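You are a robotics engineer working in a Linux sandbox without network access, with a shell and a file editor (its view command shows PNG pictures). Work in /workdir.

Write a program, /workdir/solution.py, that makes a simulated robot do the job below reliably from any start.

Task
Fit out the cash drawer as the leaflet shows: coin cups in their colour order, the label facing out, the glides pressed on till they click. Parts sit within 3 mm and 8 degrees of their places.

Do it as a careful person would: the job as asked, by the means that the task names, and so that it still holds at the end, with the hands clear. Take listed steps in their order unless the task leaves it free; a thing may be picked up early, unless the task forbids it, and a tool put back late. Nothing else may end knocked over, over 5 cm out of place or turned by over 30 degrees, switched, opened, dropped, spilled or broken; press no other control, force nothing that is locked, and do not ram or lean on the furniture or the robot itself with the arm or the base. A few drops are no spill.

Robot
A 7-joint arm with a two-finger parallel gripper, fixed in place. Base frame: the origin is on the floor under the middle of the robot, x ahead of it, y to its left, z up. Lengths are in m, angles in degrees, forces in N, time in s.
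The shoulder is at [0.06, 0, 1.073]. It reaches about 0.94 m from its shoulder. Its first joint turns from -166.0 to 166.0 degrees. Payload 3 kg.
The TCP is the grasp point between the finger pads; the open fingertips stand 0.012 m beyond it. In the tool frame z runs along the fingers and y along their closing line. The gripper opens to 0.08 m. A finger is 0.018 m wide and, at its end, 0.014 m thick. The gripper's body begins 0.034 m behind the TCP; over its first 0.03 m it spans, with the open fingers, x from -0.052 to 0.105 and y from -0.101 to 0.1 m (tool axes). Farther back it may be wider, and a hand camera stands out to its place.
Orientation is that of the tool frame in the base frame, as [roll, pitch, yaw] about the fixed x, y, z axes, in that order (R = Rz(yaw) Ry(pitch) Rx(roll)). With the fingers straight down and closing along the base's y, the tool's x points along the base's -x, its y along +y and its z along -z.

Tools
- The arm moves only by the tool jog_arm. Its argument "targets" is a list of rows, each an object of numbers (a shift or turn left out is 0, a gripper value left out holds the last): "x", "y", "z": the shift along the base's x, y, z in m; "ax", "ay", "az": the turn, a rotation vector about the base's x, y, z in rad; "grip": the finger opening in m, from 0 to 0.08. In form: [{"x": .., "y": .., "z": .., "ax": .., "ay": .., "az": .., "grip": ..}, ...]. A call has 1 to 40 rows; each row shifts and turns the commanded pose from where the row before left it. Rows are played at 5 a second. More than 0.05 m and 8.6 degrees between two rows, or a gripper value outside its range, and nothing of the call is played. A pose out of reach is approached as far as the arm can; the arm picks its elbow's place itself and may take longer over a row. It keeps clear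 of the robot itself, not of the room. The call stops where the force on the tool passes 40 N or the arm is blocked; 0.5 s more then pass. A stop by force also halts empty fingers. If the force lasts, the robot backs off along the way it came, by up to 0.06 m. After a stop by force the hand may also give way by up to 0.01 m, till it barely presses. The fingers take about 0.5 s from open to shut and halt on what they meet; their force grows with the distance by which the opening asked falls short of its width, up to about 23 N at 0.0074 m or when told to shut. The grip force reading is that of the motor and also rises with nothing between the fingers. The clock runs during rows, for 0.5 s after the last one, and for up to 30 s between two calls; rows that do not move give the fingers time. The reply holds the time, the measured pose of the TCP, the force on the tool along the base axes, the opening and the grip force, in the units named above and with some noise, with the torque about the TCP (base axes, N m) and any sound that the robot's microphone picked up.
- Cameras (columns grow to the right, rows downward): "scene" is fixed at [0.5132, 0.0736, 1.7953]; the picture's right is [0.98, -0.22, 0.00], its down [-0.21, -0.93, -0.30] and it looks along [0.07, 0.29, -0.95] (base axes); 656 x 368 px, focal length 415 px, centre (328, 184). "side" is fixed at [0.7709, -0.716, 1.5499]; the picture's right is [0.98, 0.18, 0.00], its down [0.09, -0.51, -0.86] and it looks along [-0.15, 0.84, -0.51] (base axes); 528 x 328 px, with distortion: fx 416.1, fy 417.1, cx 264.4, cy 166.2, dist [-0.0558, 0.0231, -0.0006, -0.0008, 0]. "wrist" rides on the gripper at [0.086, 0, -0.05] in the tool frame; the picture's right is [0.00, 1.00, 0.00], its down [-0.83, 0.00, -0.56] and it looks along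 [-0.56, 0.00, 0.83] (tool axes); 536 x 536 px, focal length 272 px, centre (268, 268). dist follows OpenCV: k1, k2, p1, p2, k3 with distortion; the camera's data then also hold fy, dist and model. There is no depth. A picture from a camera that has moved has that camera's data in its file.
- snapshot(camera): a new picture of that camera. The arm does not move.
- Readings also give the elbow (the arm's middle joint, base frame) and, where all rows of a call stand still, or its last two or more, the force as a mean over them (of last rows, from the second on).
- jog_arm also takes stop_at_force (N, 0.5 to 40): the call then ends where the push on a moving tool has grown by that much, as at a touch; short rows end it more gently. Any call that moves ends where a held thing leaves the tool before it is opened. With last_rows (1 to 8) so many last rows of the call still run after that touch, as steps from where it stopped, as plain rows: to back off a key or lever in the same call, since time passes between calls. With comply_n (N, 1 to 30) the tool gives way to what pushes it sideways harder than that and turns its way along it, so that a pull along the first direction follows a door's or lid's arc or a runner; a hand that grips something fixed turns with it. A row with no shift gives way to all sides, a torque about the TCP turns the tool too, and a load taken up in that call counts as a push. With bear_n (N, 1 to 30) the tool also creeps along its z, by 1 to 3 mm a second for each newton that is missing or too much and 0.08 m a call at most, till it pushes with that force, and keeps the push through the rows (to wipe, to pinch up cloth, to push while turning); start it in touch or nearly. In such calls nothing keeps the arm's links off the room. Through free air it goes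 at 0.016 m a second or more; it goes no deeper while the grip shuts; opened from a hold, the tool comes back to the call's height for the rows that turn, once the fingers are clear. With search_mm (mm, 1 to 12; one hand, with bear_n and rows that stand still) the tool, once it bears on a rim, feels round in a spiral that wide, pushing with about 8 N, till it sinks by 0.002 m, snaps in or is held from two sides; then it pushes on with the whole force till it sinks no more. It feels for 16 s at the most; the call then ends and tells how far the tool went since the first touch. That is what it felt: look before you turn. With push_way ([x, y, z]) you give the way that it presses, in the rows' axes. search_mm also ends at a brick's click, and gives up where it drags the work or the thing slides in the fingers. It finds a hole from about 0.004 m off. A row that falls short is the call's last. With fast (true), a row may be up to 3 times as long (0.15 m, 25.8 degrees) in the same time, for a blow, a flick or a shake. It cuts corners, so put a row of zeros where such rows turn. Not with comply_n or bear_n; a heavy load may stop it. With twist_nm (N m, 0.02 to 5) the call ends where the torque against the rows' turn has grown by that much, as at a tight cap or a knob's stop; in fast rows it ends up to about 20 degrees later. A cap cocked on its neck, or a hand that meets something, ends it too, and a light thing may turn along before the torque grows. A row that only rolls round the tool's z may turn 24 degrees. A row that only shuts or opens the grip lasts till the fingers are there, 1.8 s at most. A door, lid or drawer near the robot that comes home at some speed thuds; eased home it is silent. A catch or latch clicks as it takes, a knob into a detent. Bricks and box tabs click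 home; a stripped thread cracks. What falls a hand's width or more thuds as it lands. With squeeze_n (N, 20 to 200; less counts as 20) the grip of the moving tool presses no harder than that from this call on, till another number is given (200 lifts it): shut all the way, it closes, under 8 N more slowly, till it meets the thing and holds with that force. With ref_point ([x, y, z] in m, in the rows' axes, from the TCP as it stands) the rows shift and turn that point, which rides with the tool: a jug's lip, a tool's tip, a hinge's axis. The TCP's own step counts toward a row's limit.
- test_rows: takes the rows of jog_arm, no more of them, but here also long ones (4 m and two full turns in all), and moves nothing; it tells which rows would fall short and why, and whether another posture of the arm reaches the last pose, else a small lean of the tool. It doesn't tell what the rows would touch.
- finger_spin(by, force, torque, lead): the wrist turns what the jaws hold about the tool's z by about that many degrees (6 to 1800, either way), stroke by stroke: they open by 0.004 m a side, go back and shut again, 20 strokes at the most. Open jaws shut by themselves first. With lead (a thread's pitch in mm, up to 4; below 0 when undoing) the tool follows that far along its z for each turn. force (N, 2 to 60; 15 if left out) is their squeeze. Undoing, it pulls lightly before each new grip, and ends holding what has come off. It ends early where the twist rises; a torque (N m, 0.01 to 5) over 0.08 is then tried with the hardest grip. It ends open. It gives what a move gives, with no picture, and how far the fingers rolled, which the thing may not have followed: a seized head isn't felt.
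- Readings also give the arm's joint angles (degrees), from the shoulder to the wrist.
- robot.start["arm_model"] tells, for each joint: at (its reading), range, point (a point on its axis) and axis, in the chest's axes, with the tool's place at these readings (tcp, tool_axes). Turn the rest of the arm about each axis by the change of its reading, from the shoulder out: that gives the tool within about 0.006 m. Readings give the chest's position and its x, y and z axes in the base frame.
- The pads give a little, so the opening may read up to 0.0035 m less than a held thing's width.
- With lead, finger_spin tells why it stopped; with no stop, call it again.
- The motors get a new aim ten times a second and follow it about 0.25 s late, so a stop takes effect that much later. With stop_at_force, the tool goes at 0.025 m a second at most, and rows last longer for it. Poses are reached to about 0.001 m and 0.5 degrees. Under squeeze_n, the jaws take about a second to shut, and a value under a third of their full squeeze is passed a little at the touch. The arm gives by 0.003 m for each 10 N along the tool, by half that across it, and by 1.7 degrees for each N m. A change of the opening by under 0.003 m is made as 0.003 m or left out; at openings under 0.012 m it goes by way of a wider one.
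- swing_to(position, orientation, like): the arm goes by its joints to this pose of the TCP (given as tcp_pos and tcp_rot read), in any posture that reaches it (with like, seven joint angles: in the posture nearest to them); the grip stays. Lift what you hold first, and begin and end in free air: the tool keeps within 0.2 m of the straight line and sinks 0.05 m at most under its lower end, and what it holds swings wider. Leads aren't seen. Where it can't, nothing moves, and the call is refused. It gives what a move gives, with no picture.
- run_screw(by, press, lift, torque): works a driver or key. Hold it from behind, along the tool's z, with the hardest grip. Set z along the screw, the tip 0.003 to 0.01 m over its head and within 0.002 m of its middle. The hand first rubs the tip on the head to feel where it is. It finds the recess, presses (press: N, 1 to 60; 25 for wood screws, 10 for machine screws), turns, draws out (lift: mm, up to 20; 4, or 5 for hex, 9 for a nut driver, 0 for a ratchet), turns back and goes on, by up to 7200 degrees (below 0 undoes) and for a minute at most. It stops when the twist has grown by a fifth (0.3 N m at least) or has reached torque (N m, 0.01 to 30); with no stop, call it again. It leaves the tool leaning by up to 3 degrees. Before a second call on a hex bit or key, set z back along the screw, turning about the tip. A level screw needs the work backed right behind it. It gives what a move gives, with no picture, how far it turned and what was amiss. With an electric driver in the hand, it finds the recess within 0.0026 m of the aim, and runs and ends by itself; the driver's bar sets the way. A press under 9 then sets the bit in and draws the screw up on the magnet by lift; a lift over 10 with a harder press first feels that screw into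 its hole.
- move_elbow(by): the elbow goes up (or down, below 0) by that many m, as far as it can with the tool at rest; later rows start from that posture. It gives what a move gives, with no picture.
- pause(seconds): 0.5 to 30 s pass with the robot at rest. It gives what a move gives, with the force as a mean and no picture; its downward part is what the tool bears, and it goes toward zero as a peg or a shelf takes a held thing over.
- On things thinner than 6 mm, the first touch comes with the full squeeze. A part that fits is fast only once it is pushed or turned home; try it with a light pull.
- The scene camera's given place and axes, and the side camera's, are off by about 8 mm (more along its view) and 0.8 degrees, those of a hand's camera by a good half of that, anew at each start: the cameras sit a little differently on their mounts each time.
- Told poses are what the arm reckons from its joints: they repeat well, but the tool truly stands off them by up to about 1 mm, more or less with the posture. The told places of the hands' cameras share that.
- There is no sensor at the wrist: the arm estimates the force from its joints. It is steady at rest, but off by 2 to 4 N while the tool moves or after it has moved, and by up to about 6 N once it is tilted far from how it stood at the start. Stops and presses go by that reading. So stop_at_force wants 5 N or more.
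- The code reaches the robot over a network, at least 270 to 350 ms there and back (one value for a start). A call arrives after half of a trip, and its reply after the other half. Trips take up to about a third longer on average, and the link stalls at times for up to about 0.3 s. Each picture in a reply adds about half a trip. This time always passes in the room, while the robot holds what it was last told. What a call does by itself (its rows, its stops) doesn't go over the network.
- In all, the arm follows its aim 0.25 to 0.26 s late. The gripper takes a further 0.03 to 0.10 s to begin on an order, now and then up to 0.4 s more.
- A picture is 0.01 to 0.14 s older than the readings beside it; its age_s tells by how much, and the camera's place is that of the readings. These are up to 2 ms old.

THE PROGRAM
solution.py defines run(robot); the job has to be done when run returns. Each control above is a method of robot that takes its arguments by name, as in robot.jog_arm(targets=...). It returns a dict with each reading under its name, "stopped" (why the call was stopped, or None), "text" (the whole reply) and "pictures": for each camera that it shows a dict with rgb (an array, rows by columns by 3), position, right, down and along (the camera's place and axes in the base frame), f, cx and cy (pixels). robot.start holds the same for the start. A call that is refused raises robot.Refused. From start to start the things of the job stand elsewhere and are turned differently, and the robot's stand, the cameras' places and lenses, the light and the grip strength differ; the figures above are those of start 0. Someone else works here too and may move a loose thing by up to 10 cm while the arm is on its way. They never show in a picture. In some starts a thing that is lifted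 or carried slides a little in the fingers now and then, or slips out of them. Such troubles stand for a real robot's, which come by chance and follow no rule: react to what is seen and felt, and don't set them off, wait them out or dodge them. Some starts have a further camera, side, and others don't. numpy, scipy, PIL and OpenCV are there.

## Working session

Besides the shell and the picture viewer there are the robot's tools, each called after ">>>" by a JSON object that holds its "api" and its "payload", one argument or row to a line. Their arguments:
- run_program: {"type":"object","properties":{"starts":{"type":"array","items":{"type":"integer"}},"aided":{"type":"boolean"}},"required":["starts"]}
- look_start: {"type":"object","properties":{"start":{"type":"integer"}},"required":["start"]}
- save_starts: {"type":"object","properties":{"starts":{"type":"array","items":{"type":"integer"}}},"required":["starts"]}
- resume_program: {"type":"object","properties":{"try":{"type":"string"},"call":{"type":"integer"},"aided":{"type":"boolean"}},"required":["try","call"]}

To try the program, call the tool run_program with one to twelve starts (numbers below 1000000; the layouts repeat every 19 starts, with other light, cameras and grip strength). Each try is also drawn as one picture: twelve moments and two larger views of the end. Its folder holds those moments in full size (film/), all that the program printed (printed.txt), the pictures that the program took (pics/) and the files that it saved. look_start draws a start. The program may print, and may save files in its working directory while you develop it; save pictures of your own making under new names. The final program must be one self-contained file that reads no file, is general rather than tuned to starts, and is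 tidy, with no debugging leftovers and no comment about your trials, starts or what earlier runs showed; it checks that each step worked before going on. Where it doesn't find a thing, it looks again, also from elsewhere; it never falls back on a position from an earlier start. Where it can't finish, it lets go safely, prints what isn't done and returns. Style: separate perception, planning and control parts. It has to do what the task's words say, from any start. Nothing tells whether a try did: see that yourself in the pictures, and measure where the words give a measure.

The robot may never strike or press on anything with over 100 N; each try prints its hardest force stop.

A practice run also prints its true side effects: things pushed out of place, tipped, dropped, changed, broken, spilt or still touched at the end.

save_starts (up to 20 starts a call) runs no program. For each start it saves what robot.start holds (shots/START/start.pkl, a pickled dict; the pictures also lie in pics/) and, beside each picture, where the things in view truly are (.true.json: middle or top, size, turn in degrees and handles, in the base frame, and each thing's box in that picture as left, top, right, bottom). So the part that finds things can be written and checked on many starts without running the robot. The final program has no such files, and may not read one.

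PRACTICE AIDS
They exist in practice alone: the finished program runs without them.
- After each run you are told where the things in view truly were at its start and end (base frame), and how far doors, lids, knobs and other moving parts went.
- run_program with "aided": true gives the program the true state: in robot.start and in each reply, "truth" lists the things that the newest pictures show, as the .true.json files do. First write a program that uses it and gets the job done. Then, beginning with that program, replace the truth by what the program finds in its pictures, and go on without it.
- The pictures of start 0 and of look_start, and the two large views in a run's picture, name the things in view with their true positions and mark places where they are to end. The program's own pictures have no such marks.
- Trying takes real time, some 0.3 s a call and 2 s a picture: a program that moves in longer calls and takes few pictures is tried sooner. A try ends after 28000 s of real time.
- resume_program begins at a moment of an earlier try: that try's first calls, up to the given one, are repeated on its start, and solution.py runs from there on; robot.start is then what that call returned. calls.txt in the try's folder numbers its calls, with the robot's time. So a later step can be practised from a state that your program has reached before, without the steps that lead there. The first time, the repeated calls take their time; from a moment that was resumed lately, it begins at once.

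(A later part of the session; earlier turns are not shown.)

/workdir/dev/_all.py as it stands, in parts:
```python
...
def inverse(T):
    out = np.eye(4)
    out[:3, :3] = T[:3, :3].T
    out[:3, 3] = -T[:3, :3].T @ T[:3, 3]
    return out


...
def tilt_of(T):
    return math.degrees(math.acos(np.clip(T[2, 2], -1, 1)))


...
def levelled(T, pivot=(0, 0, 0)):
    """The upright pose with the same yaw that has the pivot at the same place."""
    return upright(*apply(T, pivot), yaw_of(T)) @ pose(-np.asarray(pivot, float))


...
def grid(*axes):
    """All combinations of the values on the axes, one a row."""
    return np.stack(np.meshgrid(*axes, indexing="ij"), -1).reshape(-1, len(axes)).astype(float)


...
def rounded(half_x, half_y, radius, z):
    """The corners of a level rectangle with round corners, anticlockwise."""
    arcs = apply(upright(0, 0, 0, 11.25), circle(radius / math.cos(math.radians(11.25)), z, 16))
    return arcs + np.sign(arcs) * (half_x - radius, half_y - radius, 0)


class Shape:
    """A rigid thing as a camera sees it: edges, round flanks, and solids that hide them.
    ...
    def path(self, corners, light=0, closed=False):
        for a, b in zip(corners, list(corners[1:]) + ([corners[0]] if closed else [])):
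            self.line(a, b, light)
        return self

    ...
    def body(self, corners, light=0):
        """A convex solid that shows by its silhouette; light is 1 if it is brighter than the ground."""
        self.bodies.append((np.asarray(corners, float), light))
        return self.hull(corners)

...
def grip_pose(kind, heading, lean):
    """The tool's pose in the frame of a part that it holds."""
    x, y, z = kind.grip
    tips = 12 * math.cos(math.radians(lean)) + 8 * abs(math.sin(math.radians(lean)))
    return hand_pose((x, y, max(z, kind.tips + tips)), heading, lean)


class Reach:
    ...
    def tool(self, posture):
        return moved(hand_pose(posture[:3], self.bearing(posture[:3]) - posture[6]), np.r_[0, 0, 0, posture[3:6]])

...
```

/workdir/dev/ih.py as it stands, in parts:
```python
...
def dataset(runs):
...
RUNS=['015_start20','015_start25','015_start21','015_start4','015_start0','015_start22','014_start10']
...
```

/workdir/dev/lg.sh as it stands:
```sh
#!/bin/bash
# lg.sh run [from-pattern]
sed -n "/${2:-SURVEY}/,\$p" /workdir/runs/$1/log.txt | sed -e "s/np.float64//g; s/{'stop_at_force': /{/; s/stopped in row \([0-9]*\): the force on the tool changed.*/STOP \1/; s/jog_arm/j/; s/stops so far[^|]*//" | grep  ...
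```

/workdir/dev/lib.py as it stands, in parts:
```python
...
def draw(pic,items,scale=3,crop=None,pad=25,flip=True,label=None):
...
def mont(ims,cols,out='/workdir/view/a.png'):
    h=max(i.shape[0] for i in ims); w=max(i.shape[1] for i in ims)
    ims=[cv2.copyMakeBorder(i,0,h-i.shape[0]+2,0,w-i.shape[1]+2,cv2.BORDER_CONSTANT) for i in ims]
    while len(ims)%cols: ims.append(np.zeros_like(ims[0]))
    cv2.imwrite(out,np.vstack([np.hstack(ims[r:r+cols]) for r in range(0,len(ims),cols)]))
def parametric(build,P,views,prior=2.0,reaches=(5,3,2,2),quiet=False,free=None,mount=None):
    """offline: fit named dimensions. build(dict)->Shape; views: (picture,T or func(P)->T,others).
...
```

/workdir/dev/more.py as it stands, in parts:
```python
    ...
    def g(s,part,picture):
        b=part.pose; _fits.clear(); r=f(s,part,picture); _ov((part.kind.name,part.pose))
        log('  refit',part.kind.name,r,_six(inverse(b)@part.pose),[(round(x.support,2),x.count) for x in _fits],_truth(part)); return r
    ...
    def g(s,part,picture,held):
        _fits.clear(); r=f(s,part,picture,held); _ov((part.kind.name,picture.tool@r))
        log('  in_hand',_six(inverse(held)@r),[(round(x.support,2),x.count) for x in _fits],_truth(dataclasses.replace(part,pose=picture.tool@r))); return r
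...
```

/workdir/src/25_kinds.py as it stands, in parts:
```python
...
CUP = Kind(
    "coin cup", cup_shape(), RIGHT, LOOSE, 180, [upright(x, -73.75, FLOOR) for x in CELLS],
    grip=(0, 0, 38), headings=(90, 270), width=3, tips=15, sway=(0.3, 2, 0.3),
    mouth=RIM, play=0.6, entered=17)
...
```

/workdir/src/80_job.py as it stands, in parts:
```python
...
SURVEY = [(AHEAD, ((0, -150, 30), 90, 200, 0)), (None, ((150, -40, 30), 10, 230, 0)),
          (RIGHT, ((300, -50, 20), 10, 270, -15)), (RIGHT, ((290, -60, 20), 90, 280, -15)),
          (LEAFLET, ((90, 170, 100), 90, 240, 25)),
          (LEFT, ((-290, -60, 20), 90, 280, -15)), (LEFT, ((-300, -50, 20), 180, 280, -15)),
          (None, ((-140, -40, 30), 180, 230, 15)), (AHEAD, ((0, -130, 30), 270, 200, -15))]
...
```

```bash
cd /workdir && c() { dev/lg.sh $1 | awk -v a="[$2]" -v b="[$3]" '$1==a{p=1} p{print} $1==b{exit}' | cut -c1-175; echo; }; c 015_start22 96 112; c 015_start22 236 268; c 015_start0 232 254
```

```text
[96] j 5 {8.0} [  0.08 -19.51  96.15] F [-2.4, 2.1, 1.4] op 0.0019 
[97] j 4 {8.0} [ -0.13 -19.15  91.25] F [-2.4, 1.8, 1.1] op 0.0019 
[98] j 3 {8.0} [ -0.2  -19.22  91.15] F [-0.3, -0.9, 0.1] op 0.0019 
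[99] j 3 {8.0} [  0.22 -19.65  90.25] F [-0.2, -0.7, -0.8] op 0.0019 
[100] j 34 {8.0} [  0.01 -20.28  59.65] F [-2.2, 2.6, 0.6] op 0.0019 STOP 23
[101] j 12  [  0.15 -20.28  94.55] F [-1.9, 0.6, -3.7] op 0.0019 
[102] j 3  [  0.44 -19.44 103.25] F [-1.7, 1.5, -0.9] op 0.0019 
[104] pic 20 t=239.2 q=[39.5, 28.0, -1.0, 116.2, 1.1, 36.0, -7.4]
  drawer_in [ 0.21  0.11 -0.02] [0.09 0.02 0.03] 0.91 528
[105] j 4 {8.0} [  0.51 -19.22  95.15] F [-2.5, 2.2, 0.6] op 0.0019 
[106] j 5 {8.0} [  0.22 -18.94  91.05] F [-2.1, 1.2, 1.4] op 0.0019 
[107] j 3 {8.0} [ -0.06 -19.51  90.85] F [-3.0, -0.3, -0.4] op 0.0019 
[108] j 34 {8.0} [ -0.06 -20.78  42.75] F [-5.2, -2.4, 1.1] op 0.0019 STOP 34
  INSERTED cross divider [-0.89  0.05  1.08 -0.   -0.4  -0.03]
[109] j 1  [ -0.2  -20.78  42.85] F [-2.6, 0.8, 0.2] op 0.0149 
[110] j 5  [ -0.13 -20.    79.35] F [-0.9, 0.7, -2.9] op 0.0149 
[111] j 1  [  0.01 -19.86  79.35] F [-0.9, 0.8, -2.7] op 0.0 
[112] j 3  [ 6.46  0.29 79.95] F [-3.8, 1.8, -0.1] op 0.0 

[236] j 4 {8.0} [237.53 -20.5   50.75] F [-3.2, 0.5, 2.8] op 0.0149 
[237] j 1  [237.39 -20.64  50.75] F [-3.0, 0.6, 3.3] op 0.0031 
[238] j 5  [237.32 -20.85  70.35] F [-1.8, 2.6, -2.3] op 0.0031 
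  TAKEN coin cup yellow [237.81 -20.63  12.1   -0.     0.     0.1 ] heading 90 lean 0 [-0.    0.    0.65  0.    0.1  -0.  ]
[239] j 22  [-109.13  -74.31  106.25] F [-1.4, 2.1, 0.1] op 0.0031 
[241] pic 38 t=526.6 q=[38.3, 20.8, 10.6, 128.8, -7.4, 31.1, 9.9]
  in_hand [0.08 0.17 0.76 1.85 0.3  0.27] [((0.76), 132), ((0.76), 133), ((0.62), 110), ((0.49), 91), ((0.44), 82)] est-true [ 0.23 -0.05  0.59] tilt 0
  drawer_in [ 0.27  0.22 -0.29] [ 0.03 -0.    0.02] 0.95 417
[242] j 5 {8.0} [-107.85  -72.48   97.05] F [-2.0, 1.4, -0.2] op 0.0031 
[243] j 4 {8.0} [-108.21  -71.56   93.05] F [-2.0, 0.9, -0.1] op 0.0031 
[244] j 3 {8.0} [-108.21  -73.39   93.05] F [-0.7, -0.1, 0.1] op 0.0031 
[245] j 3 {8.0} [-108.    -72.33   92.65] F [-2.2, 0.0, -0.3] op 0.0031 
[246] j 34 {8.0} [-108.28  -71.77   45.25] F [-2.6, -0.1, 0.4] op 0.0031 STOP 34
  INSERTED coin cup [ 0.07  1.1   1.37  0.25 -0.09  0.34]
[247] j 1  [-108.28  -71.77   45.35] F [-2.4, -0.3, 0.3] op 0.0149 
[248] j 7  [-108.35  -72.83  100.55] F [-0.7, 0.2, -1.6] op 0.0149 
[250] pic 39 t=546.4 q=[39.6, 22.0, 9.3, 127.3, -6.9, 32.7, 9.1]
  refit coin cup True [ 0.33  2.77 -0.53  0.   -0.    0.11] [((0.87), 137), ((0.87), 136), ((0.66), 89)] est-true [ 0.54  0.43 -1.28] tilt 0
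  drawer_in [ 0.29  0.6  -0.01] [ 0.03 -0.01  0.02] 0.94 447
  SECURE coin cup False [ 0.33  2.77 -0.53  0.   -0.    0.11]
[251] j 1  [-106.86  -70.64   98.25] F [-3.3, 0.8, 0.0] op 0.0149 
[253] pic 40 t=549.8 q=[39.2, 22.2, 9.5, 127.8, -6.6, 30.9, 8.5]
  refit coin cup True [-0.12 -0.07 -0.18  0.   -0.   -0.16] [((0.9), 139), ((0.91), 140), ((0.65), 87)] est-true [ 0.43  0.36 -1.46] tilt 0
[254] j 6 {8.0} [-107.85  -70.78   68.65] F [-1.5, 0.1, 1.6] op 0.0149 
[255] j 5 {8.0} [-107.43  -71.34   59.75] F [-0.5, 0.7, 0.9] op 0.0149 
[256] j 5 {8.0} [-108.42  -70.78   48.45] F [-1.4, 2.5, 0.9] op 0.0149 
[257] j 5 {8.0} [-107.92  -71.27   43.75] F [-0.8, 1.2, 1.1] op 0.0149 
[258] j 1  [-107.92  -71.27   43.85] F [-1.0, 1.1, 1.0] op 0.0031 
[259] j 5  [-108.14  -71.63   63.95] F [-2.2, 2.5, -0.8] op 0.0031 
  TAKEN coin cup yellow [-107.78  -71.05    5.29    0.     -0.     -0.05] heading 90 lean 0 [-0.22  0.    0.56  0.    0.2  -0.  ]
[260] j 5  [-107.57  -73.47  105.25] F [-2.2, -0.2, 0.1] op 0.0031 
[262] pic 41 t=564.3 q=[39.0, 20.8, 9.8, 128.8, -7.0, 30.6, 9.0]
  in_hand [0.22 0.28 2.16 2.19 0.18 0.25] [((0.76), 131), ((0.6), 103), ((0.48), 87), ((0.45), 83), ((0.42), 78)] est-true [ 0.18 -0.36  0.19] tilt 0
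  drawer_in [ 0.35  0.44 -0.02] [ 0.03 -0.01  0.  ] 0.94 411
[263] j 5 {8.0} [-107.5   -73.25   96.55] F [0.5, 1.7, -0.2] op 0.0031 
[264] j 5 {8.0} [-107.57  -72.19   91.65] F [-1.3, 0.8, -0.3] op 0.0031 
[265] j 34 {8.0} [-107.85  -71.91   43.85] F [-1.6, -0.8, -0.3] op 0.0031 STOP 34
  INSERTED coin cup [ 0.43  1.2   1.46  0.39  0.08 -0.29]
[266] j 1  [-108.    -72.33   43.75] F [-2.3, -0.3, -0.3] op 0.0149 
[267] j 7  [-108.07  -72.97   99.15] F [-0.9, 1.5, -2.9] op 0.0149 
[269] pic 42 t=581.5 q=[39.1, 22.3, 9.8, 126.9, -7.1, 33.3, 9.7]
  refit coin cup True [ 0.85  1.57 -0.52  0.   -0.   -0.63] [((0.89), 133), ((0.89), 133), ((0.58), 78)] est-true [ 1.05  0.65 -1.27] tilt 0
  drawer_in [0.35 0.35 0.01] [ 0.01 -0.01  0.  ] 0.94 446
  SECURE coin cup True [ 0.85  1.57 -0.52  0.   -0.   -0.63]
[270] j 12  [ 214.82 -163.18  104.85] F [-2.3, 1.3, -2.2] op 0.0149 
[272] pic 43 t=587.0 q=[23.5, 19.7, -10.1, 130.7, 7.6, 30.1, 43.5]
  refit coin cup True [ 0.09  0.42 -0.05 -0.    0.   -0.03] [((0.88), 203), ((0.88), 203), ((0.5), 117)] est-true [-0.54 -0.43 -0.8 ] tilt 0
[273] j 6 {8.0} [ 215.03 -163.81   77.15] F [-2.0, 1.5, 0.7] op 0.0149 
[274] j 4 {8.0} [ 215.52 -163.6    65.85] F [-1.7, 0.0, 0.0] op 0.0149 
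[275] j 5 {8.0} [ 215.24 -164.59   55.25] F [-1.8, 1.6, -0.7] op 0.0149 
[276] j 5 {8.0} [ 214.89 -163.81   49.95] F [-2.3, -0.3, 0.2] op 0.0149 
[277] j 1  [ 214.89 -163.81   49.85] F [-2.3, -0.3, 0.2] op 0.0031 
[278] j 5  [ 214.6  -163.81   69.65] F [-3.6, -0.2, -2.7] op 0.0031 
  TAKEN coin cup red [ 215.06 -163.96   11.95   -0.     -0.     98.71] heading 9 lean 0 [-0.15  0.   -0.1  -0.   -0.   -0.  ]
[279] j 18  [-36.3  -73.37 105.15] F [-1.8, 0.5, 0.3] op 0.0031 
[281] pic 44 t=604.1 q=[32.3, 20.7, 8.9, 128.9, -6.7, 30.6, 1.4]
  in_hand [-0.29 -1.14  0.6  -1.36  0.01 -0.23] [((0.75), 129), ((0.75), 128), ((0.46), 83), ((0.41), 72), ((0.37), 66)] est-true [ 0.57  0.14 -0.8 ] tilt 0
  drawer_in [ 0.2   0.27 -0.02] [-0.    0.01  0.01] 0.91 629
[282] j 5 {8.0} [-35.52 -73.3   97.25] F [-1.9, 1.0, 0.9] op 0.0031 
[283] j 5 {8.0} [-36.22 -73.86  92.15] F [-2.2, 0.4, -0.2] op 0.0031 
[284] j 34 {8.0} [-35.66 -73.58  44.15] F [-2.3, -1.6, 6.2] op 0.0031 
  INSERTED coin cup [-0.56 -0.81  0.84 -0.36 -0.09 -0.36]
[285] j 1  [-35.8  -73.44  44.15] F [-2.6, -0.4, -0.1] op 0.0149 
[286] j 7  [-35.52 -73.44  96.65] F [-2.6, 0.9, -3.1] op 0.0149 
[288] pic 45 t=621.0 q=[31.8, 22.4, 9.3, 127.5, -6.4, 32.1, 1.0]
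  refit coin cup True [-0.51 -1.34 -0.69 -0.    0.   -0.08] [((0.96), 141), ((0.97), 144), ((0.61), 80)] est-true [ 0.59  0.46 -1.44] tilt 0
  drawer_in [0.35 0.14 0.08] [0.   0.02 0.03] 0.95 619
  SECURE coin cup True [-0.51 -1.34 -0.69 -0.    0.   -0.08]
[289] j 8  [240.4   49.08 104.85] F [-3.7, -0.8, -1.0] op 0.0149 
[291] pic 46 t=625.8 q=[16.1, 48.0, 5.4, 80.3, -5.0, 51.6, -21.2]
  refit coin cup True [ 0.28  0.38 -0.14  0.   -0.    0.36] [((0.94), 219), ((0.94), 219), ((0.46), 107)] est-true [ 0.14  0.26 -0.89] tilt 0
[292] j 6 {8.0} [239.69  48.94  76.05] F [-1.9, 0.6, 1.0] op 0.0149 
[293] j 5 {8.0} [240.33  48.87  65.45] F [-2.1, 0.4, 0.3] op 0.0149 
[294] j 5 {8.0} [241.11  49.93  56.45] F [-3.3, 0.7, 0.2] op 0.0149 
[295] j 5 {8.0} [240.4   49.79  49.25] F [-1.5, 1.9, 1.0] op 0.0149 
[296] j 1  [240.47  49.86  49.45] F [-1.4, 1.8, 1.4] op 0.0031 
[297] j 5  [240.89  49.15  69.85] F [-1.4, 0.8, -2.2] op 0.0031 
  TAKEN coin cup green [240.61  49.55  11.86   0.     0.    -0.74] heading 89 lean 0 [ 0.3   0.   -0.41 -0.    0.3  -0.  ]
[298] j 16  [ 36.11 -73.55 104.25] F [-1.5, -0.8, -1.0] op 0.0031 
[300] pic 47 t=642.9 q=[24.2, 22.0, 9.5, 127.0, -6.1, 31.5, -6.8]
  in_hand [ 0.65  0.14  0.6   1.21 -0.08 -0.07] [((0.75), 131), ((0.62), 108), ((0.57), 101), ((0.51), 94), ((0.41), 76)] est-true [ 0.19 -0.05 -0.2 ] tilt 0
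  drawer_in [ 0.28  0.13 -0.12] [0.   0.03 0.03] 0.98 668
[301] j 5 {8.0} [ 35.55 -73.13  96.95] F [-2.0, 0.7, -0.6] op 0.0031 
[302] j 5 {8.0} [ 36.04 -72.63  92.25] F [-1.1, 0.3, 0.0] op 0.0031 
[303] j 34 {8.0} [ 36.33 -71.92  43.65] F [-1.3, 1.7, 4.6] op 0.0031 
  INSERTED coin cup [ 1.04  1.09  0.67  0.31 -0.18  0.  ]
[304] j 1  [ 36.4  -72.    43.55] F [-1.0, 1.9, 0.6] op 0.0149 
[305] j 7  [ 36.4  -72.84  96.35] F [-2.0, 1.1, -2.0] op 0.0149 
[307] pic 48 t=660.1 q=[24.6, 23.3, 9.1, 126.2, -7.3, 31.4, -5.9]
  refit coin cup True [ 0.96  1.7  -0.36  0.   -0.    0.22] [((0.95), 143), ((0.96), 144), ((0.71), 94)] est-true [ 0.92  0.86 -1.12] tilt 0
  drawer_in [ 0.21  0.44 -0.06] [0.04 0.01 0.02] 0.95 616
  SECURE coin cup True [ 0.96  1.7  -0.36  0.   -0.    0.22]
[308] j 5  [230.28 -86.96 104.05] F [-1.7, 1.6, -1.4] op 0.0149 
[310] pic 49 t=664.1 q=[10.9, 28.7, 4.6, 114.8, -3.6, 36.7, -18.6]
  refit coin cup True [-0.4  -0.61 -0.27 -0.    0.   -0.32] [((0.84), 195), ((0.84), 194), ((0.44), 103)] est-true [ 0.43  0.71 -1.02] tilt 0
[311] j 6 {8.0} [231.2  -86.75  75.05] F [-1.8, 1.5, 0.4] op 0.0149 
[312] j 5 {8.0} [231.27 -86.68  65.85] F [-1.0, 0.8, 1.3] op 0.0149 
[313] j 5 {8.0} [231.83 -86.54  56.25] F [-1.9, 0.7, 1.6] op 0.0149 
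[314] j 4 {8.0} [231.41 -86.68  49.85] F [-2.8, 1.5, 1.2] op 0.0149 
[315] j 1  [231.48 -86.61  49.95] F [-2.8, 1.4, 1.3] op 0.0031 
[316] j 5  [231.27 -86.54  69.75] F [-1.7, -0.8, -2.6] op 0.0031 
  TAKEN coin cup blue [231.63 -86.46  11.73   0.    -0.   171.  ] heading 81 lean 0 [-0.16  0.    0.22  0.   -0.1   0.  ]
[317] j 11  [107.81 -74.02 105.45] F [-2.9, 0.9, -0.5] op 0.0031 
[319] pic 50 t=679.8 q=[18.4, 24.1, 8.4, 123.0, -6.9, 33.5, -13.0]
  in_hand [-0.36 -0.4   1.09 -1.46  0.01 -0.1 ] [((0.77), 131), ((0.67), 108), ((0.49), 85), ((0.44), 77), ((0.5), 89)] est-true [ 0.36  0.14 -0.53] tilt 0
  drawer_in [-0.11  0.17  0.  ] [0.04 0.01 0.04] 0.99 419
[320] j 5 {8.0} [108.03 -73.95  97.85] F [-2.3, 0.0, -0.1] op 0.0031 
[321] j 5 {8.0} [108.1  -73.03  91.75] F [-2.4, -0.1, -0.5] op 0.0031 
[322] j 34 {8.0} [107.53 -72.6   44.15] F [-3.8, -1.7, 6.2] op 0.0031 
  INSERTED coin cup [ 0.11 -0.87  1.02 -0.16  0.01 -0.24]
[323] j 1  [107.39 -72.46  44.05] F [-2.1, -0.5, -0.3] op 0.0149 
[324] j 7  [107.04 -72.81  95.85] F [-2.0, 1.3, -3.5] op 0.0149 
[326] pic 51 t=697.0 q=[18.6, 25.7, 8.4, 121.9, -7.2, 34.2, -12.7]
  refit coin cup True [ 0.26 -1.04 -0.39 -0.    0.    0.06] [((0.95), 140), ((0.95), 140), ((0.74), 90)] est-true [ 0.28  0.95 -1.14] tilt 0
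  drawer_in [-0.03  0.24 -0.09] [ 0.02 -0.01  0.03] 0.98 444
  SECURE coin cup True [ 0.26 -1.04 -0.39 -0.    0.    0.06]
[327] j 13  [ 110.92 -195.01  103.75] F [-0.1, 2.3, -1.8] op 0.0149 
[329] pic 52 t=702.8 q=[29.2, 10.6, -6.7, 145.9, 3.5, 23.5, 64.4]
  refit lock True [ 0.23  0.11  0.05  0.    0.   -0.14] [((0.95), 175)] est-true [ 0.63 -0.   -0.5 ] tilt 0
[330] j 6 {8.0} [ 110.29 -195.08   74.35] F [-2.8, 0.9, 0.1] op 0.0149 
[331] j 5 {8.0} [ 110.22 -194.58   64.45] F [-1.8, 0.7, -0.4] op 0.0149 
[332] j 4 {8.0} [ 110.22 -194.3    53.85] F [-3.0, 0.9, 0.9] op 0.0149 
[333] j 5 {8.0} [ 109.93 -194.72   47.15] F [-2.3, 1.1, 0.6] op 0.0149 
[334] j 1  [ 109.93 -194.58   47.25] F [-2.3, 1.1, 0.6] op 0.013 
[335] j 1  [ 110.   -194.65   47.25] F [-2.3, 1.1, 0.5] op 0.0152 
  SETBACK in take the fingers missed the lock
  SETBACK in fetch the fingers missed the lock
[336] j 8  [ 109.72 -194.79  110.15] F [-1.9, 0.1, -1.1] op 0.0152 
[337] j 14  [  -0.11 -219.69  212.95] F [-0.4, 0.5, -3.2] op 0.0152 
[338] j 1  [  -0.25 -219.83  213.05] F [0.2, 0.7, -3.1] op 0.08 
[340] pic 53 t=722.5 q=[35.1, -6.8, 1.0, 143.3, -2.4, 58.3, -7.5]
[341] j 14  [  22.46 -197.    214.65] F [-3.3, 1.2, -0.1] op 0.08 
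[343] pic 54 t=727.9 q=[37.7, -10.2, -1.4, 150.2, -23.8, 40.2, -80.6]
  REVIEW [('label', [-110.0, -195.0, 5.0]), ('pull', [0.0, -186.0, 5.0]), ('glide', [-364.0, 18.0, 18.0]), ('glide', [-267.0, 72.0, 18.0]), ('glide', [-377.0, -104.0, 18.0]), 
[344] j 26  [ 110.64 -193.03  102.95] F [-3.0, 1.0, 0.0] op 0.08 
[345] j 1  [ 110.64 -193.03  103.05] F [-2.9, 1.1, -0.3] op 0.0146 
[347] pic 55 t=741.7 q=[32.3, 11.1, -9.5, 145.2, 4.6, 24.2, 63.7]
  refit lock True [ 0.28  0.06  0.07  0.    0.   -0.31] [((0.98), 176)] est-true [ 0.77  0.43 -0.48] tilt 0
[348] j 6 {8.0} [ 110.64 -192.88   74.55] F [0.4, 2.0, -0.4] op 0.0146 
[349] j 5 {8.0} [ 110.15 -194.79   63.45] F [-2.0, 0.9, 0.5] op 0.0146 
[350] j 5 {8.0} [ 110.43 -194.51   54.05] F [-2.0, 0.4, 1.8] op 0.0146 
[351] j 5 {8.0} [ 110.5  -194.44   48.55] F [-2.7, 0.3, 0.7] op 0.0146 
[352] j 1  [ 110.43 -194.51   48.55] F [-2.7, 0.2, 0.9] op 0.0037 
[353] j 5  [ 110.5  -194.44   68.55] F [-0.6, 1.3, -3.0] op 0.0037 
  TAKEN lock None [ 110.27 -194.23    5.07    0.      0.     -0.03] heading 0 lean 0 [ 0.15  0.    0.48  0.   -0.1   0.  ]
[354] j 9  [  89.76 -110.71  110.35] F [-2.4, 1.9, -2.1] op 0.0037 
[356] pic 56 t=756.9 q=[35.1, 18.3, -7.1, 132.0, 4.5, 29.7, 69.5]
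  in_hand [-0.16  0.27 -0.13  0.09  0.11 -0.04] [((0.92), 61), ((0.92), 59), ((0.64), 61), ((0.58), 58), ((0.47), 56)] est-true [ 0.44  0.35 -0.32] tilt 1
  drawer_in [-0.01  0.03 -0.08] [ 0.03 -0.05 -0.  ] 0.89 215
[357] j 5 {8.0} [  90.04 -110.85  103.45] F [-2.2, 0.9, 0.9] op 0.0037 
[358] j 4 {8.0} [  89.83 -110.78   98.55] F [-1.9, 1.1, -0.3] op 0.0037 
[359] j 3 {8.0} [  90.54 -111.2    99.05] F [-2.1, 1.2, 0.2] op 0.0037 
[360] j 3 {8.0} [  90.33 -111.27   98.75] F [-2.8, 1.2, -0.6] op 0.0037 
[361] j 3 {8.0} [  89.9  -111.13   98.65] F [-1.9, -0.3, -1.9] op 0.0037 
[362] j 23 {8.0} [  90.04 -110.56   66.75] F [-0.7, 1.8, 1.2] op 0.0037 STOP 23
  INSERTED lock [-0.15  0.58  0.15  0.19  0.01  0.03]
[363] j 1  [  90.04 -110.56   66.75] F [-0.5, 1.8, 0.6] op 0.0146 
[364] j 4  [  90.47 -110.71   96.65] F [-1.1, 1.3, -1.9] op 0.0146 
[365] j 1  [  90.47 -110.56   96.65] F [-1.0, 1.3, -2.1] op 0.0 
[366] j 1  [  89.61 -117.64   97.75] F [-1.4, 2.2, -0.8] op 0.0 
[367] j 28 {20} [  89.4  -117.71   80.05] F [-1.1, 1.9, 0.3] op 0.0 STOP 22
[368] j 4  [  89.4  -117.71  104.05] F [-0.4, 2.2, -1.1] op 0.0 
  PRESSED lock 20 0.26
  SECURE lock True [0. 0. 0. 0. 0. 0.]
[369] j 26  [-108.56 -194.59   96.65] F [-0.7, -0.1, -0.8] op 0.0 
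[370] j 1  [-108.92 -194.8    96.75] F [-0.6, 0.0, -1.2] op 0.0149 
[372] pic 57 t=791.5 q=[20.1, 8.9, 28.1, 151.9, -11.9, 20.6, -75.8]
  refit label True [ 0.12  0.41  0.05  0.   -0.    0.1 ] [((0.98), 125)] est-true [ 0.69  0.58 -0.51] tilt 0
[373] j 7 {8.0} [-110.12 -194.73   65.95] F [-2.5, 0.8, 0.7] op 0.0149 
[374] j 5 {8.0} [-110.05 -194.1    55.55] F [-0.1, 1.2, 0.3] op 0.0149 
[375] j 5 {8.0} [-109.62 -194.52   46.25] F [-2.6, 0.8, 1.9] op 0.0149 
[376] j 4 {8.0} [-109.91 -194.95   39.85] F [-0.9, 1.1, 1.9] op 0.0149 
[377] j 1  [-109.91 -194.95   39.95] F [-0.9, 1.1, 2.0] op 0.0019 
[378] j 5  [-109.76 -195.09   59.45] F [-2.1, 1.8, -3.0] op 0.0019 
  TAKEN label None [-109.71 -194.58    5.05    0.     -0.     -0.12] heading 180 lean 0 [ 0.2   0.   -0.09  0.   -0.    0.  ]
[379] j 8  [ -91.83 -123.18  102.85] F [-1.8, 1.0, 1.2] op 0.0019 
[381] pic 58 t=806.5 q=[19.5, 16.9, 26.3, 138.5, -16.3, 27.1, -75.5]
  in_hand [ 0.07  0.05 -0.04 -0.06 -0.01 -0.01] [((0.67), 35), ((0.62), 31), ((0.62), 31), ((0.64), 32), ((0.6), 30)] est-true [ 0.48  0.03 -0.15] tilt 0
< truncated lines 198-562 >
...0.03] [ 0.01 -0.03  0.02] 0.8 183
[341] j 5 {8.0} [  89.77 -110.62  103.63] F [-0.9, 0.9, 0.8] op 0.0038 
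[342] j 5 {8.0} [  89.84 -110.69   98.13] F [-1.8, 0.1, 1.5] op 0.0038 
[343] j 22 {8.0} [  89.98 -110.83   66.63] F [0.2, 0.7, 4.3] op 0.0038 
  INSERTED lock [-0.28 -0.11 -0.01 -0.17  0.07 -0.07]
[344] j 1  [  89.98 -110.97   65.73] F [1.8, 2.3, 2.8] op 0.0146 
[345] j 4  [  89.91 -110.62   97.13] F [-1.2, 1.4, 1.1] op 0.0146 
[346] j 1  [  89.84 -110.55   96.93] F [-1.4, 1.5, 1.1] op 0.0 
[347] j 1  [  90.33 -117.27   97.13] F [-0.2, 1.2, 1.2] op 0.0 
[348] j 27 {20} [  90.12 -116.21   79.53] F [0.2, 0.2, 3.1] op 0.0 STOP 23
[349] j 4  [  90.82 -117.34  104.23] F [0.0, 1.3, 1.3] op 0.0 
  PRESSED lock 20 -0.27
  SECURE lock True [0. 0. 0. 0. 0. 0.]
[350] j 26  [-110.82 -195.91   93.33] F [1.0, 0.5, 1.1] op 0.0 
[351] j 1  [-110.47 -195.7    93.43] F [0.1, 0.4, 1.3] op 0.0151 
[353] pic 54 t=735.2 q=[17.3, 23.0, 30.3, 132.4, -23.8, 29.3, -68.5]
  refit label True [-0.01  0.24  0.06 -0.    0.    0.29] [((0.94), 114)] est-true [-0.24 -0.28 -0.37] tilt 0
[354] j 6 {8.0} [-109.06 -195.7    66.03] F [-0.5, 2.2, 3.3] op 0.0151 
[355] j 5 {8.0} [-110.12 -194.92   55.83] F [0.9, 1.2, 1.3] op 0.0151 
[356] j 4 {8.0} [-110.61 -194.85   46.93] F [-0.4, 0.6, 1.9] op 0.0151 
[357] j 5 {8.0} [-109.98 -194.64   39.73] F [-0.3, 0.4, 2.7] op 0.0151 
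[358] j 1  [-110.12 -194.64   39.83] F [-0.1, 1.2, 2.2] op 0.0019 
[359] j 5  [-110.26 -195.2    59.33] F [-1.2, 1.5, -0.1] op 0.0019 
  TAKEN label None [-110.14 -194.84    5.06   -0.     -0.      0.32] heading -180 lean 0 [-0.03  0.   -0.23  0.   -0.1   0.  ]
[360] j 8  [ -91.76 -122.88  101.83] F [2.3, 0.7, 3.2] op 0.0019 
[362] pic 55 t=749.2 q=[18.4, 31.0, 29.1, 117.1, -24.2, 37.7, -71.4]
  in_hand [ 0.06  0.07  0.11 -0.04 -0.01  0.02] [((0.64), 32), ((0.54), 27), ((0.5), 25), ((0.48), 24), ((0.44), 22)] est-true [-0.21 -0.7  -0.06] tilt 0
  drawer_in [ 0.28  0.12 -0.15] [ 0.    0.01 -0.  ] 0.86 253
[363] j 5 {8.0} [ -91.62 -123.16   94.73] F [0.1, 0.5, 2.5] op 0.0019 
[364] j 5 {8.0} [ -91.4  -123.23   89.63] F [0.3, 1.1, 2.0] op 0.0019 
[365] j 3 {8.0} [ -91.83 -123.8    89.23] F [-0.5, 2.1, 2.3] op 0.0019 
[366] j 16 {8.0} [ -92.18 -123.58   66.63] F [-1.7, 0.7, 1.8] op 0.0019 
  INSERTED label [-0.3   0.08 13.37 -0.04  0.09 -0.12]
[367] j 1  [ -92.25 -123.65   66.83] F [-1.9, 0.7, 1.9] op 0.0151 
[368] j 3  [ -91.26 -123.51   86.33] F [-0.9, 1.3, 0.9] op 0.0151 
[369] j 1  [ -91.4  -123.51   86.33] F [-0.7, 1.1, 1.0] op 0.0 
[370] j 1  [ -92.6  -117.5    86.73] F [0.1, 1.3, 2.0] op 0.0 
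[371] j 23 {10} [ -92.53 -117.29   69.73] F [-1.0, -1.0, 3.9] op 0.0 STOP 20
[372] j 4  [ -92.18 -118.07   93.63] F [0.0, 2.3, 2.0] op 0.0 
  PRESSED label 10 0.33
  SECURE label True [0. 0. 0. 0. 0. 0.]
[373] j 14  [   0.4  -203.26   84.63] F [-0.9, 1.0, 2.2] op 0.0 
[374] j 1  [   0.26 -203.26   84.73] F [-1.2, 1.2, 2.1] op 0.0799 
[376] pic 56 t=776.1 q=[24.3, 20.8, 12.2, 133.7, -9.8, 26.3, -0.8]
  refit pull True [-0.29  0.2  -0.1  -0.85  0.   -0.02] [((0.78), 116)] est-true [-0.34  1.68 -1.96] tilt 3
[377] j 6 {8.0} [   0.04 -203.19   55.13] F [-0.5, 1.7, 2.8] op 0.0799 
[378] j 5 {8.0} [   0.12 -203.26   45.83] F [0.1, 1.5, 2.6] op 0.0799 
[379] j 4 {8.0} [   0.75 -203.19   35.63] F [0.9, 2.2, 3.0] op 0.0799 
[380] j 5 {8.0} [   0.19 -203.48   29.53] F [-1.0, 1.1, 1.5] op 0.0799 
[381] j 1  [  -0.1  -203.33   29.63] F [-1.0, 1.8, 2.3] op 0.0705 
[382] j 5  [  -0.38 -203.76   49.43] F [0.6, 0.6, 1.2] op 0.0705 
  TAKEN pull None [   0.04 -185.43    4.03    3.64   -0.      0.09] heading 90 lean 0 [ 0.25  0.    0.2   0.   -3.64 -0.  ]
[383] j 7  [   0.22 -143.8    93.83] F [1.1, 1.1, 2.4] op 0.0705 
[385] pic 57 t=791.0 q=[25.9, 27.5, 12.4, 119.0, -10.0, 37.9, 0.2]
  in_hand [ 0.63 -1.05  0.6  -2.19 -0.32 -0.82] [((0.73), 95), ((0.47), 62), ((0.35), 43), ((0.43), 54), ((0.4), 51)] est-true [-0.47  1.09 -1.06] tilt 2
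  drawer_in [ 0.25  0.13 -0.1 ] [-0.03  0.08  0.07] 0.86 307
[386] j 5 {8.0} [   0.65 -144.08   70.13] F [0.1, 0.6, 2.2] op 0.0705 
[387] j 5 {8.0} [   0.72 -144.57   64.23] F [-0.6, 2.0, 0.1] op 0.0705 
[388] j 3 {8.0} [  -0.13 -144.01   64.03] F [-0.3, 1.8, 0.8] op 0.0705 
[389] j 16 {8.0} [  -0.06 -144.08   43.13] F [-0.6, 1.0, 3.4] op 0.0705 
  INSERTED pull [ 0.24  0.37  0.54  0.15 -0.1   0.03]
[390] j 1  [   0.22 -144.22   42.03] F [-0.6, 2.4, 2.3] op 0.0799 
[391] j 5  [  -0.7  -144.43   76.73] F [-1.4, -0.1, 2.0] op 0.0799 
[392] j 1  [  -0.69 -144.29   76.63] F [-1.3, 0.1, 1.9] op 0.05 
[393] j 2  [  -0.05 -135.17   75.93] F [-1.0, 0.0, 1.7] op 0.05 
[394] j 27 {20} [   0.66 -133.61   59.33] F [0.7, 1.1, 3.8] op 0.05 STOP 24
[395] j 4  [  -0.19 -134.89   83.93] F [0.7, 0.9, 0.8] op 0.05 
  PRESSED pull 20 0.12
  SECURE pull True [0. 0. 0. 0. 0. 0.]
[396] j 9  [-253.51 -179.13   87.23] F [-1.0, -0.4, 0.7] op 0.05 
[397] j 1  [-253.15 -179.06   87.23] F [-1.1, -0.1, 0.0] op 0.0259 
[399] pic 58 t=819.0 q=[45.5, 25.7, 16.6, 128.6, -20.2, 19.4, 13.6]
  refit glide True [ 0.13  0.12  0.   -0.    0.   -0.  ] [((0.88), 67), ((0.88), 67)] est-true [114.44 -16.94  -0.43] tilt 0
[400] j 6 {8.0} [-253.58 -179.77   58.63] F [0.8, 1.7, 1.9] op 0.0259 
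[401] j 4 {8.0} [-253.37 -179.55   48.23] F [-1.3, 1.2, 2.2] op 0.0259 
[402] j 4 {8.0} [-253.58 -179.2    37.53] F [0.3, 2.2, 3.0] op 0.0259 
[403] j 5 {8.0} [-254.   -179.48   32.93] F [-0.6, 0.4, 3.3] op 0.0259 
[404] j 1  [-254.14 -179.48   33.13] F [-0.5, 0.4, 3.2] op 0.0151 
[405] j 5  [-253.08 -179.84   52.33] F [-0.2, -1.3, 2.9] op 0.0151 
  TAKEN glide None [-253.54 -179.52   18.     -0.     -0.     -0.  ] heading 110 lean 8 [ 0.36  0.    0.79 -0.    0.2  -0.  ]
[406] j 17  [-155.05   80.03   90.63] F [0.1, 0.9, 0.7] op 0.0151 
[408] pic 59 t=834.9 q=[42.6, 61.1, 13.8, 62.1, -14.1, 49.9, 1.9]
  in_hand [ 0.07  0.28  0.45 -0.36 -0.18 -0.01] [((0.52), 28), ((0.32), 18), ((0.55), 33), ((0.38), 24), ((0.37), 27)] est-true [213.02 243.12  57.42] tilt 0
  drawer_in [-0.04  0.37 -0.31] [ 0.04 -0.01  0.01] 0.99 162
[409] j 4 {8.0} [-155.34   80.46   82.93] F [-1.4, 0.3, 1.7] op 0.0151 
[410] j 4 {8.0} [-155.41   80.53   77.23] F [0.0, 0.1, 1.7] op 0.0151 
[411] j 8 {8.0} [-155.41   80.53   69.13] F [-1.3, -1.0, 7.0] op 0.0151 
  INSERTED glide [-0.24  0.52  1.45  0.05 -0.14  0.04]
[412] j 1  [-155.41   80.39   69.13] F [0.6, 0.9, 2.1] op 0.0262 
[413] j 4  [-155.12   80.1    92.33] F [-0.4, 2.0, 0.6] op 0.0262 
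[414] j 1  [-155.12   80.1    92.23] F [-0.2, 2.0, 0.7] op 0.0 
[415] j 1  [-155.97   84.21   96.23] F [0.2, 1.2, 0.9] op 0.0 
[416] j 33 {32} [-155.83   84.63   79.13] F [-1.0, -1.3, 5.2] op 0.0 heard: snap | STOP 31
[417] j 4  [-155.9    84.28  102.63] F [-0.3, 1.0, -0.7] op 0.0 
  PRESSED glide 32 0.59
  SECURE glide True [0. 0. 0. 0. 0. 0.]
[418] j 9  [-298.63 -188.58   87.83] F [-0.7, 0.2, 2.8] op 0.0 
[419] j 1  [-298.56 -188.5    87.73] F [-0.7, 0.1, 2.8] op 0.0259 
[421] pic 60 t=861.0 q=[56.8, 25.7, 8.6, 131.0, -26.2, 8.3, 24.7]
  refit glide False [0. 0. 0. 0. 0. 0.] [((0.08), 6)] est-true [ 69.98 -26.52  -0.43] tilt 0
  SETBACK in sight the glide is not where it was
  SETBACK in fetch the glide is not where it was
[422] j 3  [-298.56 -188.36  110.23] F [1.5, 0.1, 1.6] op 0.0259 
[423] j 6  [-325.21  -72.52  213.33] F [0.0, 1.5, 2.4] op 0.0259 
[424] j 1  [-325.21  -72.52  213.43] F [-0.1, 1.5, 2.3] op 0.0799 
[426] pic 61 t=867.5 q=[53.0, 43.1, 18.1, 71.9, -6.0, 80.4, 24.6]
[427] j 14  [-303.98  -50.47  215.63] F [-1.1, 1.2, 2.4] op 0.0799 
[429] pic 62 t=872.9 q=[49.5, 40.7, 25.5, 79.0, -31.5, 72.6, -52.6]
  REVIEW [('glide', [-368.0, -163.0, 18.0]), ('glide', [-375.0, -112.0, 18.0]), ('glide', [-228.0, 76.0, 18.0])]
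[430] j 11  [-368.69 -163.57   88.13] F [-0.2, 0.2, 2.4] op 0.0799 
[431] j 1  [-368.83 -163.57   88.03] F [-0.3, 0.3, 2.4] op 0.0259 
[433] pic 63 t=884.0 q=[55.1, 32.4, 16.1, 119.8, -27.3, 14.3, 18.1]
  refit glide True [ 0.04  0.42  0.09 -0.   -0.    0.  ] [((0.89), 68), ((0.89), 68)] est-true [-0.33 -0.49 -0.34] tilt 0
[434] j 6 {8.0} [-368.33 -163.36   59.03] F [0.3, 3.3, 2.5] op 0.0259 
[435] j 5 {8.0} [-368.4  -163.     49.43] F [0.5, 0.4, 1.6] op 0.0259 
[436] j 4 {8.0} [-368.33 -162.65   38.43] F [-0.6, 0.4, 2.9] op 0.0259 
[437] j 5 {8.0} [-368.9  -163.22   33.13] F [-3.0, 1.8, 2.3] op 0.0259 
[438] j 1  [-368.83 -163.14   33.03] F [-3.2, 1.9, 2.3] op 0.0151 
[439] j 5  [-368.33 -163.36   53.73] F [0.7, 1.2, 1.2] op 0.0151 
  TAKEN glide None [-368.3  -163.07   18.09   -0.     -0.     -0.  ] heading 120 lean 16 [ 0.16  0.   -0.15  0.    0.   -0.  ]
[440] j 32  [155.01  80.89  89.73] F [0.2, 1.1, 2.0] op 0.0151 
[442] pic 64 t=903.2 q=[22.6, 63.2, 10.7, 60.3, -10.9, 41.5, -1.6]
  in_hand [ 0.08  0.09  0.38  0.63  0.28 -0.02] [((0.48), 27), ((0.5), 30), ((0.35), 22), ((0.35), 23), ((0.35), 24)] est-true [-1.35 -0.54 -0.36] tilt 0
  drawer_in [-0.24 -0.65  0.37] [-0.01 -0.01  0.02] 0.89 139
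[443] j 5 {8.0} [154.66  80.12  83.83] F [0.1, -0.5, 1.0] op 0.0151 
[444] j 5 {8.0} [154.73  79.9   77.13] F [-0.9, 0.5, 2.8] op 0.0151 
[445] j 8 {8.0} [154.94  80.54  68.93] F [-2.1, 0.5, 6.8] op 0.0151 
  INSERTED glide [-0.14  0.    1.38  0.03 -0.07 -0.06]
[446] j 1  [155.01  80.47  69.03] F [-0.8, 1.0, 2.2] op 0.0262 
[447] j 4  [154.45  79.9   93.23] F [0.9, -0.7, 2.2] op 0.0262 
[448] j 1  [154.52  79.83  93.13] F [0.7, -0.7, 2.2] op 0.0 
[449] j 1  [156.5   83.51  96.83] F [0.8, -0.6, 0.7] op 0.0 
[450] j 33 {32} [156.22  84.22  79.53] F [-2.0, -0.3, 4.3] op 0.0 heard: snap | STOP 31
[451] j 4  [156.08  83.79 103.13] F [-0.1, 2.6, 2.6] op 0.0 
  PRESSED glide 32 0.33
  SECURE glide True [0. 0. 0. 0. 0. 0.]
[452] j 16  [-375.58 -112.37   87.13] F [-0.3, 0.9, 1.7] op 0.0 
[453] j 1  [-375.23 -112.3    86.93] F [-0.2, 1.0, 1.9] op 0.0259 
[455] pic 65 t=931.2 q=[53.6, 42.9, 21.1, 96.1, -20.3, 44.9, 8.9]
  refit glide False [0. 0. 0. 0. 0. 0.] [((0.49), 38), ((0.49), 38)] est-true [-530.7  -192.11  -35.43] tilt 0
  SETBACK in sight the glide is not where it was
  SETBACK in fetch the glide is not where it was
[456] j 3  [-375.3  -111.8   110.23] F [-0.2, 2.5, 1.8] op 0.0259 
[457] j 5  [-327.05  -72.66  213.43] F [0.1, -0.8, 0.3] op 0.0259 
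[458] j 1  [-326.55  -72.45  213.73] F [-0.9, -0.6, 1.4] op 0.0799 
[460] pic 66 t=937.6 q=[52.6, 43.4, 19.1, 71.7, -7.3, 80.6, 25.3]
[461] j 14  [-302.5   -50.4   214.13] F [0.4, 1.7, 2.1] op 0.0799 
[463] pic 67 t=943.1 q=[48.5, 41.0, 26.7, 79.1, -32.1, 72.8, -52.5]
  REVIEW [('glide', [-375.0, -111.0, 18.0]), ('glide', [-228.0, 76.0, 18.0])]
[464] j 10  [-374.66 -112.02   86.83] F [0.3, 0.4, 3.2] op 0.0799 
[465] j 1  [-374.45 -111.95   87.03] F [0.2, 0.5, 3.0] op 0.0257 
[467] pic 68 t=955.3 q=[53.3, 43.0, 21.3, 96.1, -20.3, 45.0, 8.9]
  refit glide True [-0.12  0.83 -0.02 -0.   -0.    0.  ] [((0.56), 43), ((0.56), 43), ((0.23), 18)] est-true [-530.46 -190.94  -35.45] tilt 0
[468] j 6 {8.0} [-375.02 -110.96   56.83] F [0.9, 1.5, 1.5] op 0.0257 
[469] j 5 {8.0} [-375.09 -110.89   47.23] F [0.0, 1.5, 1.4] op 0.0257 
[470] j 4 {8.0} [-375.02 -110.81   37.13] F [-0.6, 3.1, 2.1] op 0.0257 
[471] j 4 {8.0} [-374.8  -110.46   31.33] F [-0.8, 0.9, 2.1] op 0.0257 
[472] j 1  [-374.8  -110.46   31.33] F [-1.0, 0.8, 2.4] op 0.0116 
[473] j 1  [-374.8  -110.46   31.43] F [-1.0, 1.0, 2.4] op 0.0257 
  SETBACK in take the fingers missed the glide
  SETBACK in fetch the fingers missed the glide
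[474] j 10  [-375.02 -110.96  110.23] F [-0.2, 1.6, 1.1] op 0.0257 
[475] j 5  [-326.27  -71.74  215.03] F [1.5, 1.1, 2.0] op 0.0257 
[476] j 1  [-326.13  -71.88  214.73] F [1.5, 1.0, 1.6] op 0.0797 
[478] pic 69 t=972.5 q=[52.5, 43.4, 19.2, 71.6, -7.2, 80.7, 25.3]
[479] j 14  [-303.42  -50.9   213.73] F [0.6, 1.4, 0.8] op 0.0797 
[481] pic 70 t=978.0 q=[48.6, 41.2, 26.8, 78.8, -32.1, 73.2, -52.6]
  REVIEW [('glide', [-376.0, -112.0, 18.0]), ('glide', [-227.0, 77.0, 18.0])]
[482] j 10  [-375.51 -112.3    86.33] F [0.5, 1.1, 3.5] op 0.0797 
[483] j 1  [-375.44 -112.37   86.23] F [0.4, 1.3, 3.4] op 0.0265 
[485] pic 71 t=989.4 q=[53.7, 42.9, 21.0, 96.3, -20.8, 44.6, 9.5]
  refit glide False [0. 0. 0. 0. 0. 0.] [((0.55), 42), ((0.49), 38)] est-true [-531.38 -192.24  -35.43] tilt 0
  SETBACK in sight the glide is not where it was
  SETBACK in fetch the glide is not where it was
[486] j 3  [-375.65 -111.87  109.43] F [-1.0, 1.5, 1.6] op 0.0265 
[487] j 5  [-325.99  -72.03  214.63] F [-0.7, 1.4, 1.0] op 0.0265 
[488] j 1  [-325.78  -72.1   215.43] F [-0.8, 1.4, 0.3] op 0.0797 
[490] pic 72 t=996.0 q=[52.3, 43.5, 19.4, 71.4, -7.1, 81.0, 25.3]
[491] j 14  [-303.35  -51.39  213.23] F [-0.8, 1.1, 1.8] op 0.0797 
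[493] pic 73 t=1001.3 q=[48.6, 41.1, 26.8, 79.1, -32.4, 73.1, -52.3]
  REVIEW [('glide', [-376.0, -112.0, 18.0]), ('glide', [-227.0, 76.0, 18.0])]
[494] j 10  [-375.3  -111.8    87.43] F [0.0, 2.9, 2.6] op 0.0797 
[495] j 1  [-375.3  -111.95   87.33] F [0.1, 2.8, 2.7] op 0.0265 
[497] pic 74 t=1012.2 q=[52.3, 43.3, 22.6, 96.0, -22.1, 45.3, 10.1]
  refit glide True [-1.3   0.29  0.    0.   -0.    0.  ] [((0.43), 33), ((0.58), 45)] est-true [-532.48 -191.9   -35.43] tilt 0
[498] j 7 {8.0} [-376.29 -111.66   57.23] F [0.5, 2.4, 1.2] op 0.0265 
[499] j 5 {8.0} [-376.64 -111.73   46.83] F [0.2, 1.7, 2.9] op 0.0265 
[500] j 5 {8.0} [-377.35 -111.17   37.63] F [-1.5, 1.9, 1.5] op 0.0265 
[501] j 5 {8.0} [-377.07 -111.45   31.13] F [-0.9, 1.4, 2.1] op 0.0265 
[502] j 1  [-377.   -111.52   31.03] F [-0.9, 1.6, 2.3] op 0.0116 
[503] j 1  [-376.93 -111.45   31.03] F [-0.8, 1.6, 2.3] op 0.0257 
  SETBACK in take the fingers missed the glide
  SETBACK in fetch the fingers missed the glide
[504] j 10  [-376.36 -112.16  109.93] F [-0.3, 1.7, 0.7] op 0.0257 
[505] j 5  [-326.91  -71.25  214.73] F [0.6, 0.9, 2.9] op 0.0257 
[506] j 1  [-326.7   -71.6   215.03] F [-0.3, 0.8, 3.0] op 0.0799 
[508] pic 75 t=1030.1 q=[51.5, 43.6, 20.7, 71.7, -8.3, 80.5, 25.9]
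[509] j 14  [-303.21  -51.82  212.93] F [0.1, 0.6, 1.7] op 0.0799 
[511] pic 76 t=1035.4 q=[47.7, 41.4, 28.1, 79.0, -33.0, 73.5, -51.8]
  REVIEW [('glide', [-378.0, -113.0, 18.0]), ('glide', [-227.0, 76.0, 18.0])]
[512] j 10  [-377.99 -112.79   87.13] F [1.7, 0.7, 2.9] op 0.0799 
[513] j 1  [-378.06 -112.72   87.13] F [1.7, 0.7, 2.8] op 0.0262 
[515] pic 77 t=1047.7 q=[52.7, 43.4, 22.4, 95.6, -21.8, 45.6, 9.9]
  refit glide True [-0.76  0.35 -0.09  0.   -0.    0.  ] [((0.45), 35), ((0.56), 43)] est-true [-534.4  -193.2   -35.53] tilt 0
[516] j 6 {8.0} [-378.41 -113.08   56.43] F [0.3, 2.1, 3.3] op 0.0262 
[517] j 5 {8.0} [-378.91 -112.72   47.63] F [-0.7, 2.1, 1.2] op 0.0262 
[518] j 4 {8.0} [-379.05 -112.58   37.23] F [-0.4, 1.7, 2.1] op 0.0262 
[519] j 5 {8.0} [-378.98 -112.23   31.73] F [-0.9, 0.5, 2.1] op 0.0262 
[520] j 1  [-378.98 -112.23   31.83] F [-0.9, 0.5, 1.9] op 0.0116 
[521] j 1  [-378.98 -112.23   31.83] F [-0.9, 0.5, 2.0] op 0.0257 
  SETBACK in take the fingers missed the glide
  SETBACK in fetch the fingers missed the glide
Traceback (most recent call last):
<run_path>.Setback: the fingers missed the glide

cpu 97.18974807299999
```

```bash
cd /workdir && cat > dev/c.sh <<'E'
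#!/bin/bash
# c.sh run from to
/workdir/dev/lg.sh $1 "${4:-SURVEY}" | awk -v a=$2 -v b=$3 '/^\[/{n=substr($1,2)+0} n>=a&&n<=b' | cut -c1-170 | head -80
E
chmod +x dev/c.sh; cat > dev/ih3.py <<'E'
from ih import *
views=[];ims=[]
for run,i,k,p,held,last,R in dataset(RUNS):
    if k is not CUP: continue
    T=p.tool@held; T=levelled(T,CUP.grip)
    q,T1=last
    if tilt_of(p.tool)<177: continue
    T=p.tool@inverse(grip_pose(CUP,90,0))
    views.append((p,T,[]))
    if len(ims)<3 and i%3==0: ims.append(draw(p,[(CUP.shape,T)],scale=500,label=run))
mont(ims,3)
def build(g):
    s=Shape(2.5)
    s.body(np.vstack([rounded(g.fx,g.fy,5.5,g.fz),rounded(g.tx,g.ty,7,g.tz)]))
    s.path(rounded(g.ix,g.iy,5.5,g.iz),-1,closed=True)
    return s.body(grid((-1.4,1.4),(-g.ly,g.ly),(33,g.lz)))
parametric(build,dict(fx=28.6,fy=21,fz=0,tx=30,ty=22,tz=33.3,ix=28.27,iy=20.27,iz=34,ly=20,lz=45.6),views,prior=1.0)
E
python dev/ih3.py
```

```text
fx=29.72(0.2) fy=20.73(0.4) fz=0.94(0.5) tx=30.65 ty=21.47 tz=32.63 ix=28.55 iy=20.45 iz=33.96 ly=19.33 lz=45.54 | med 0.85
```

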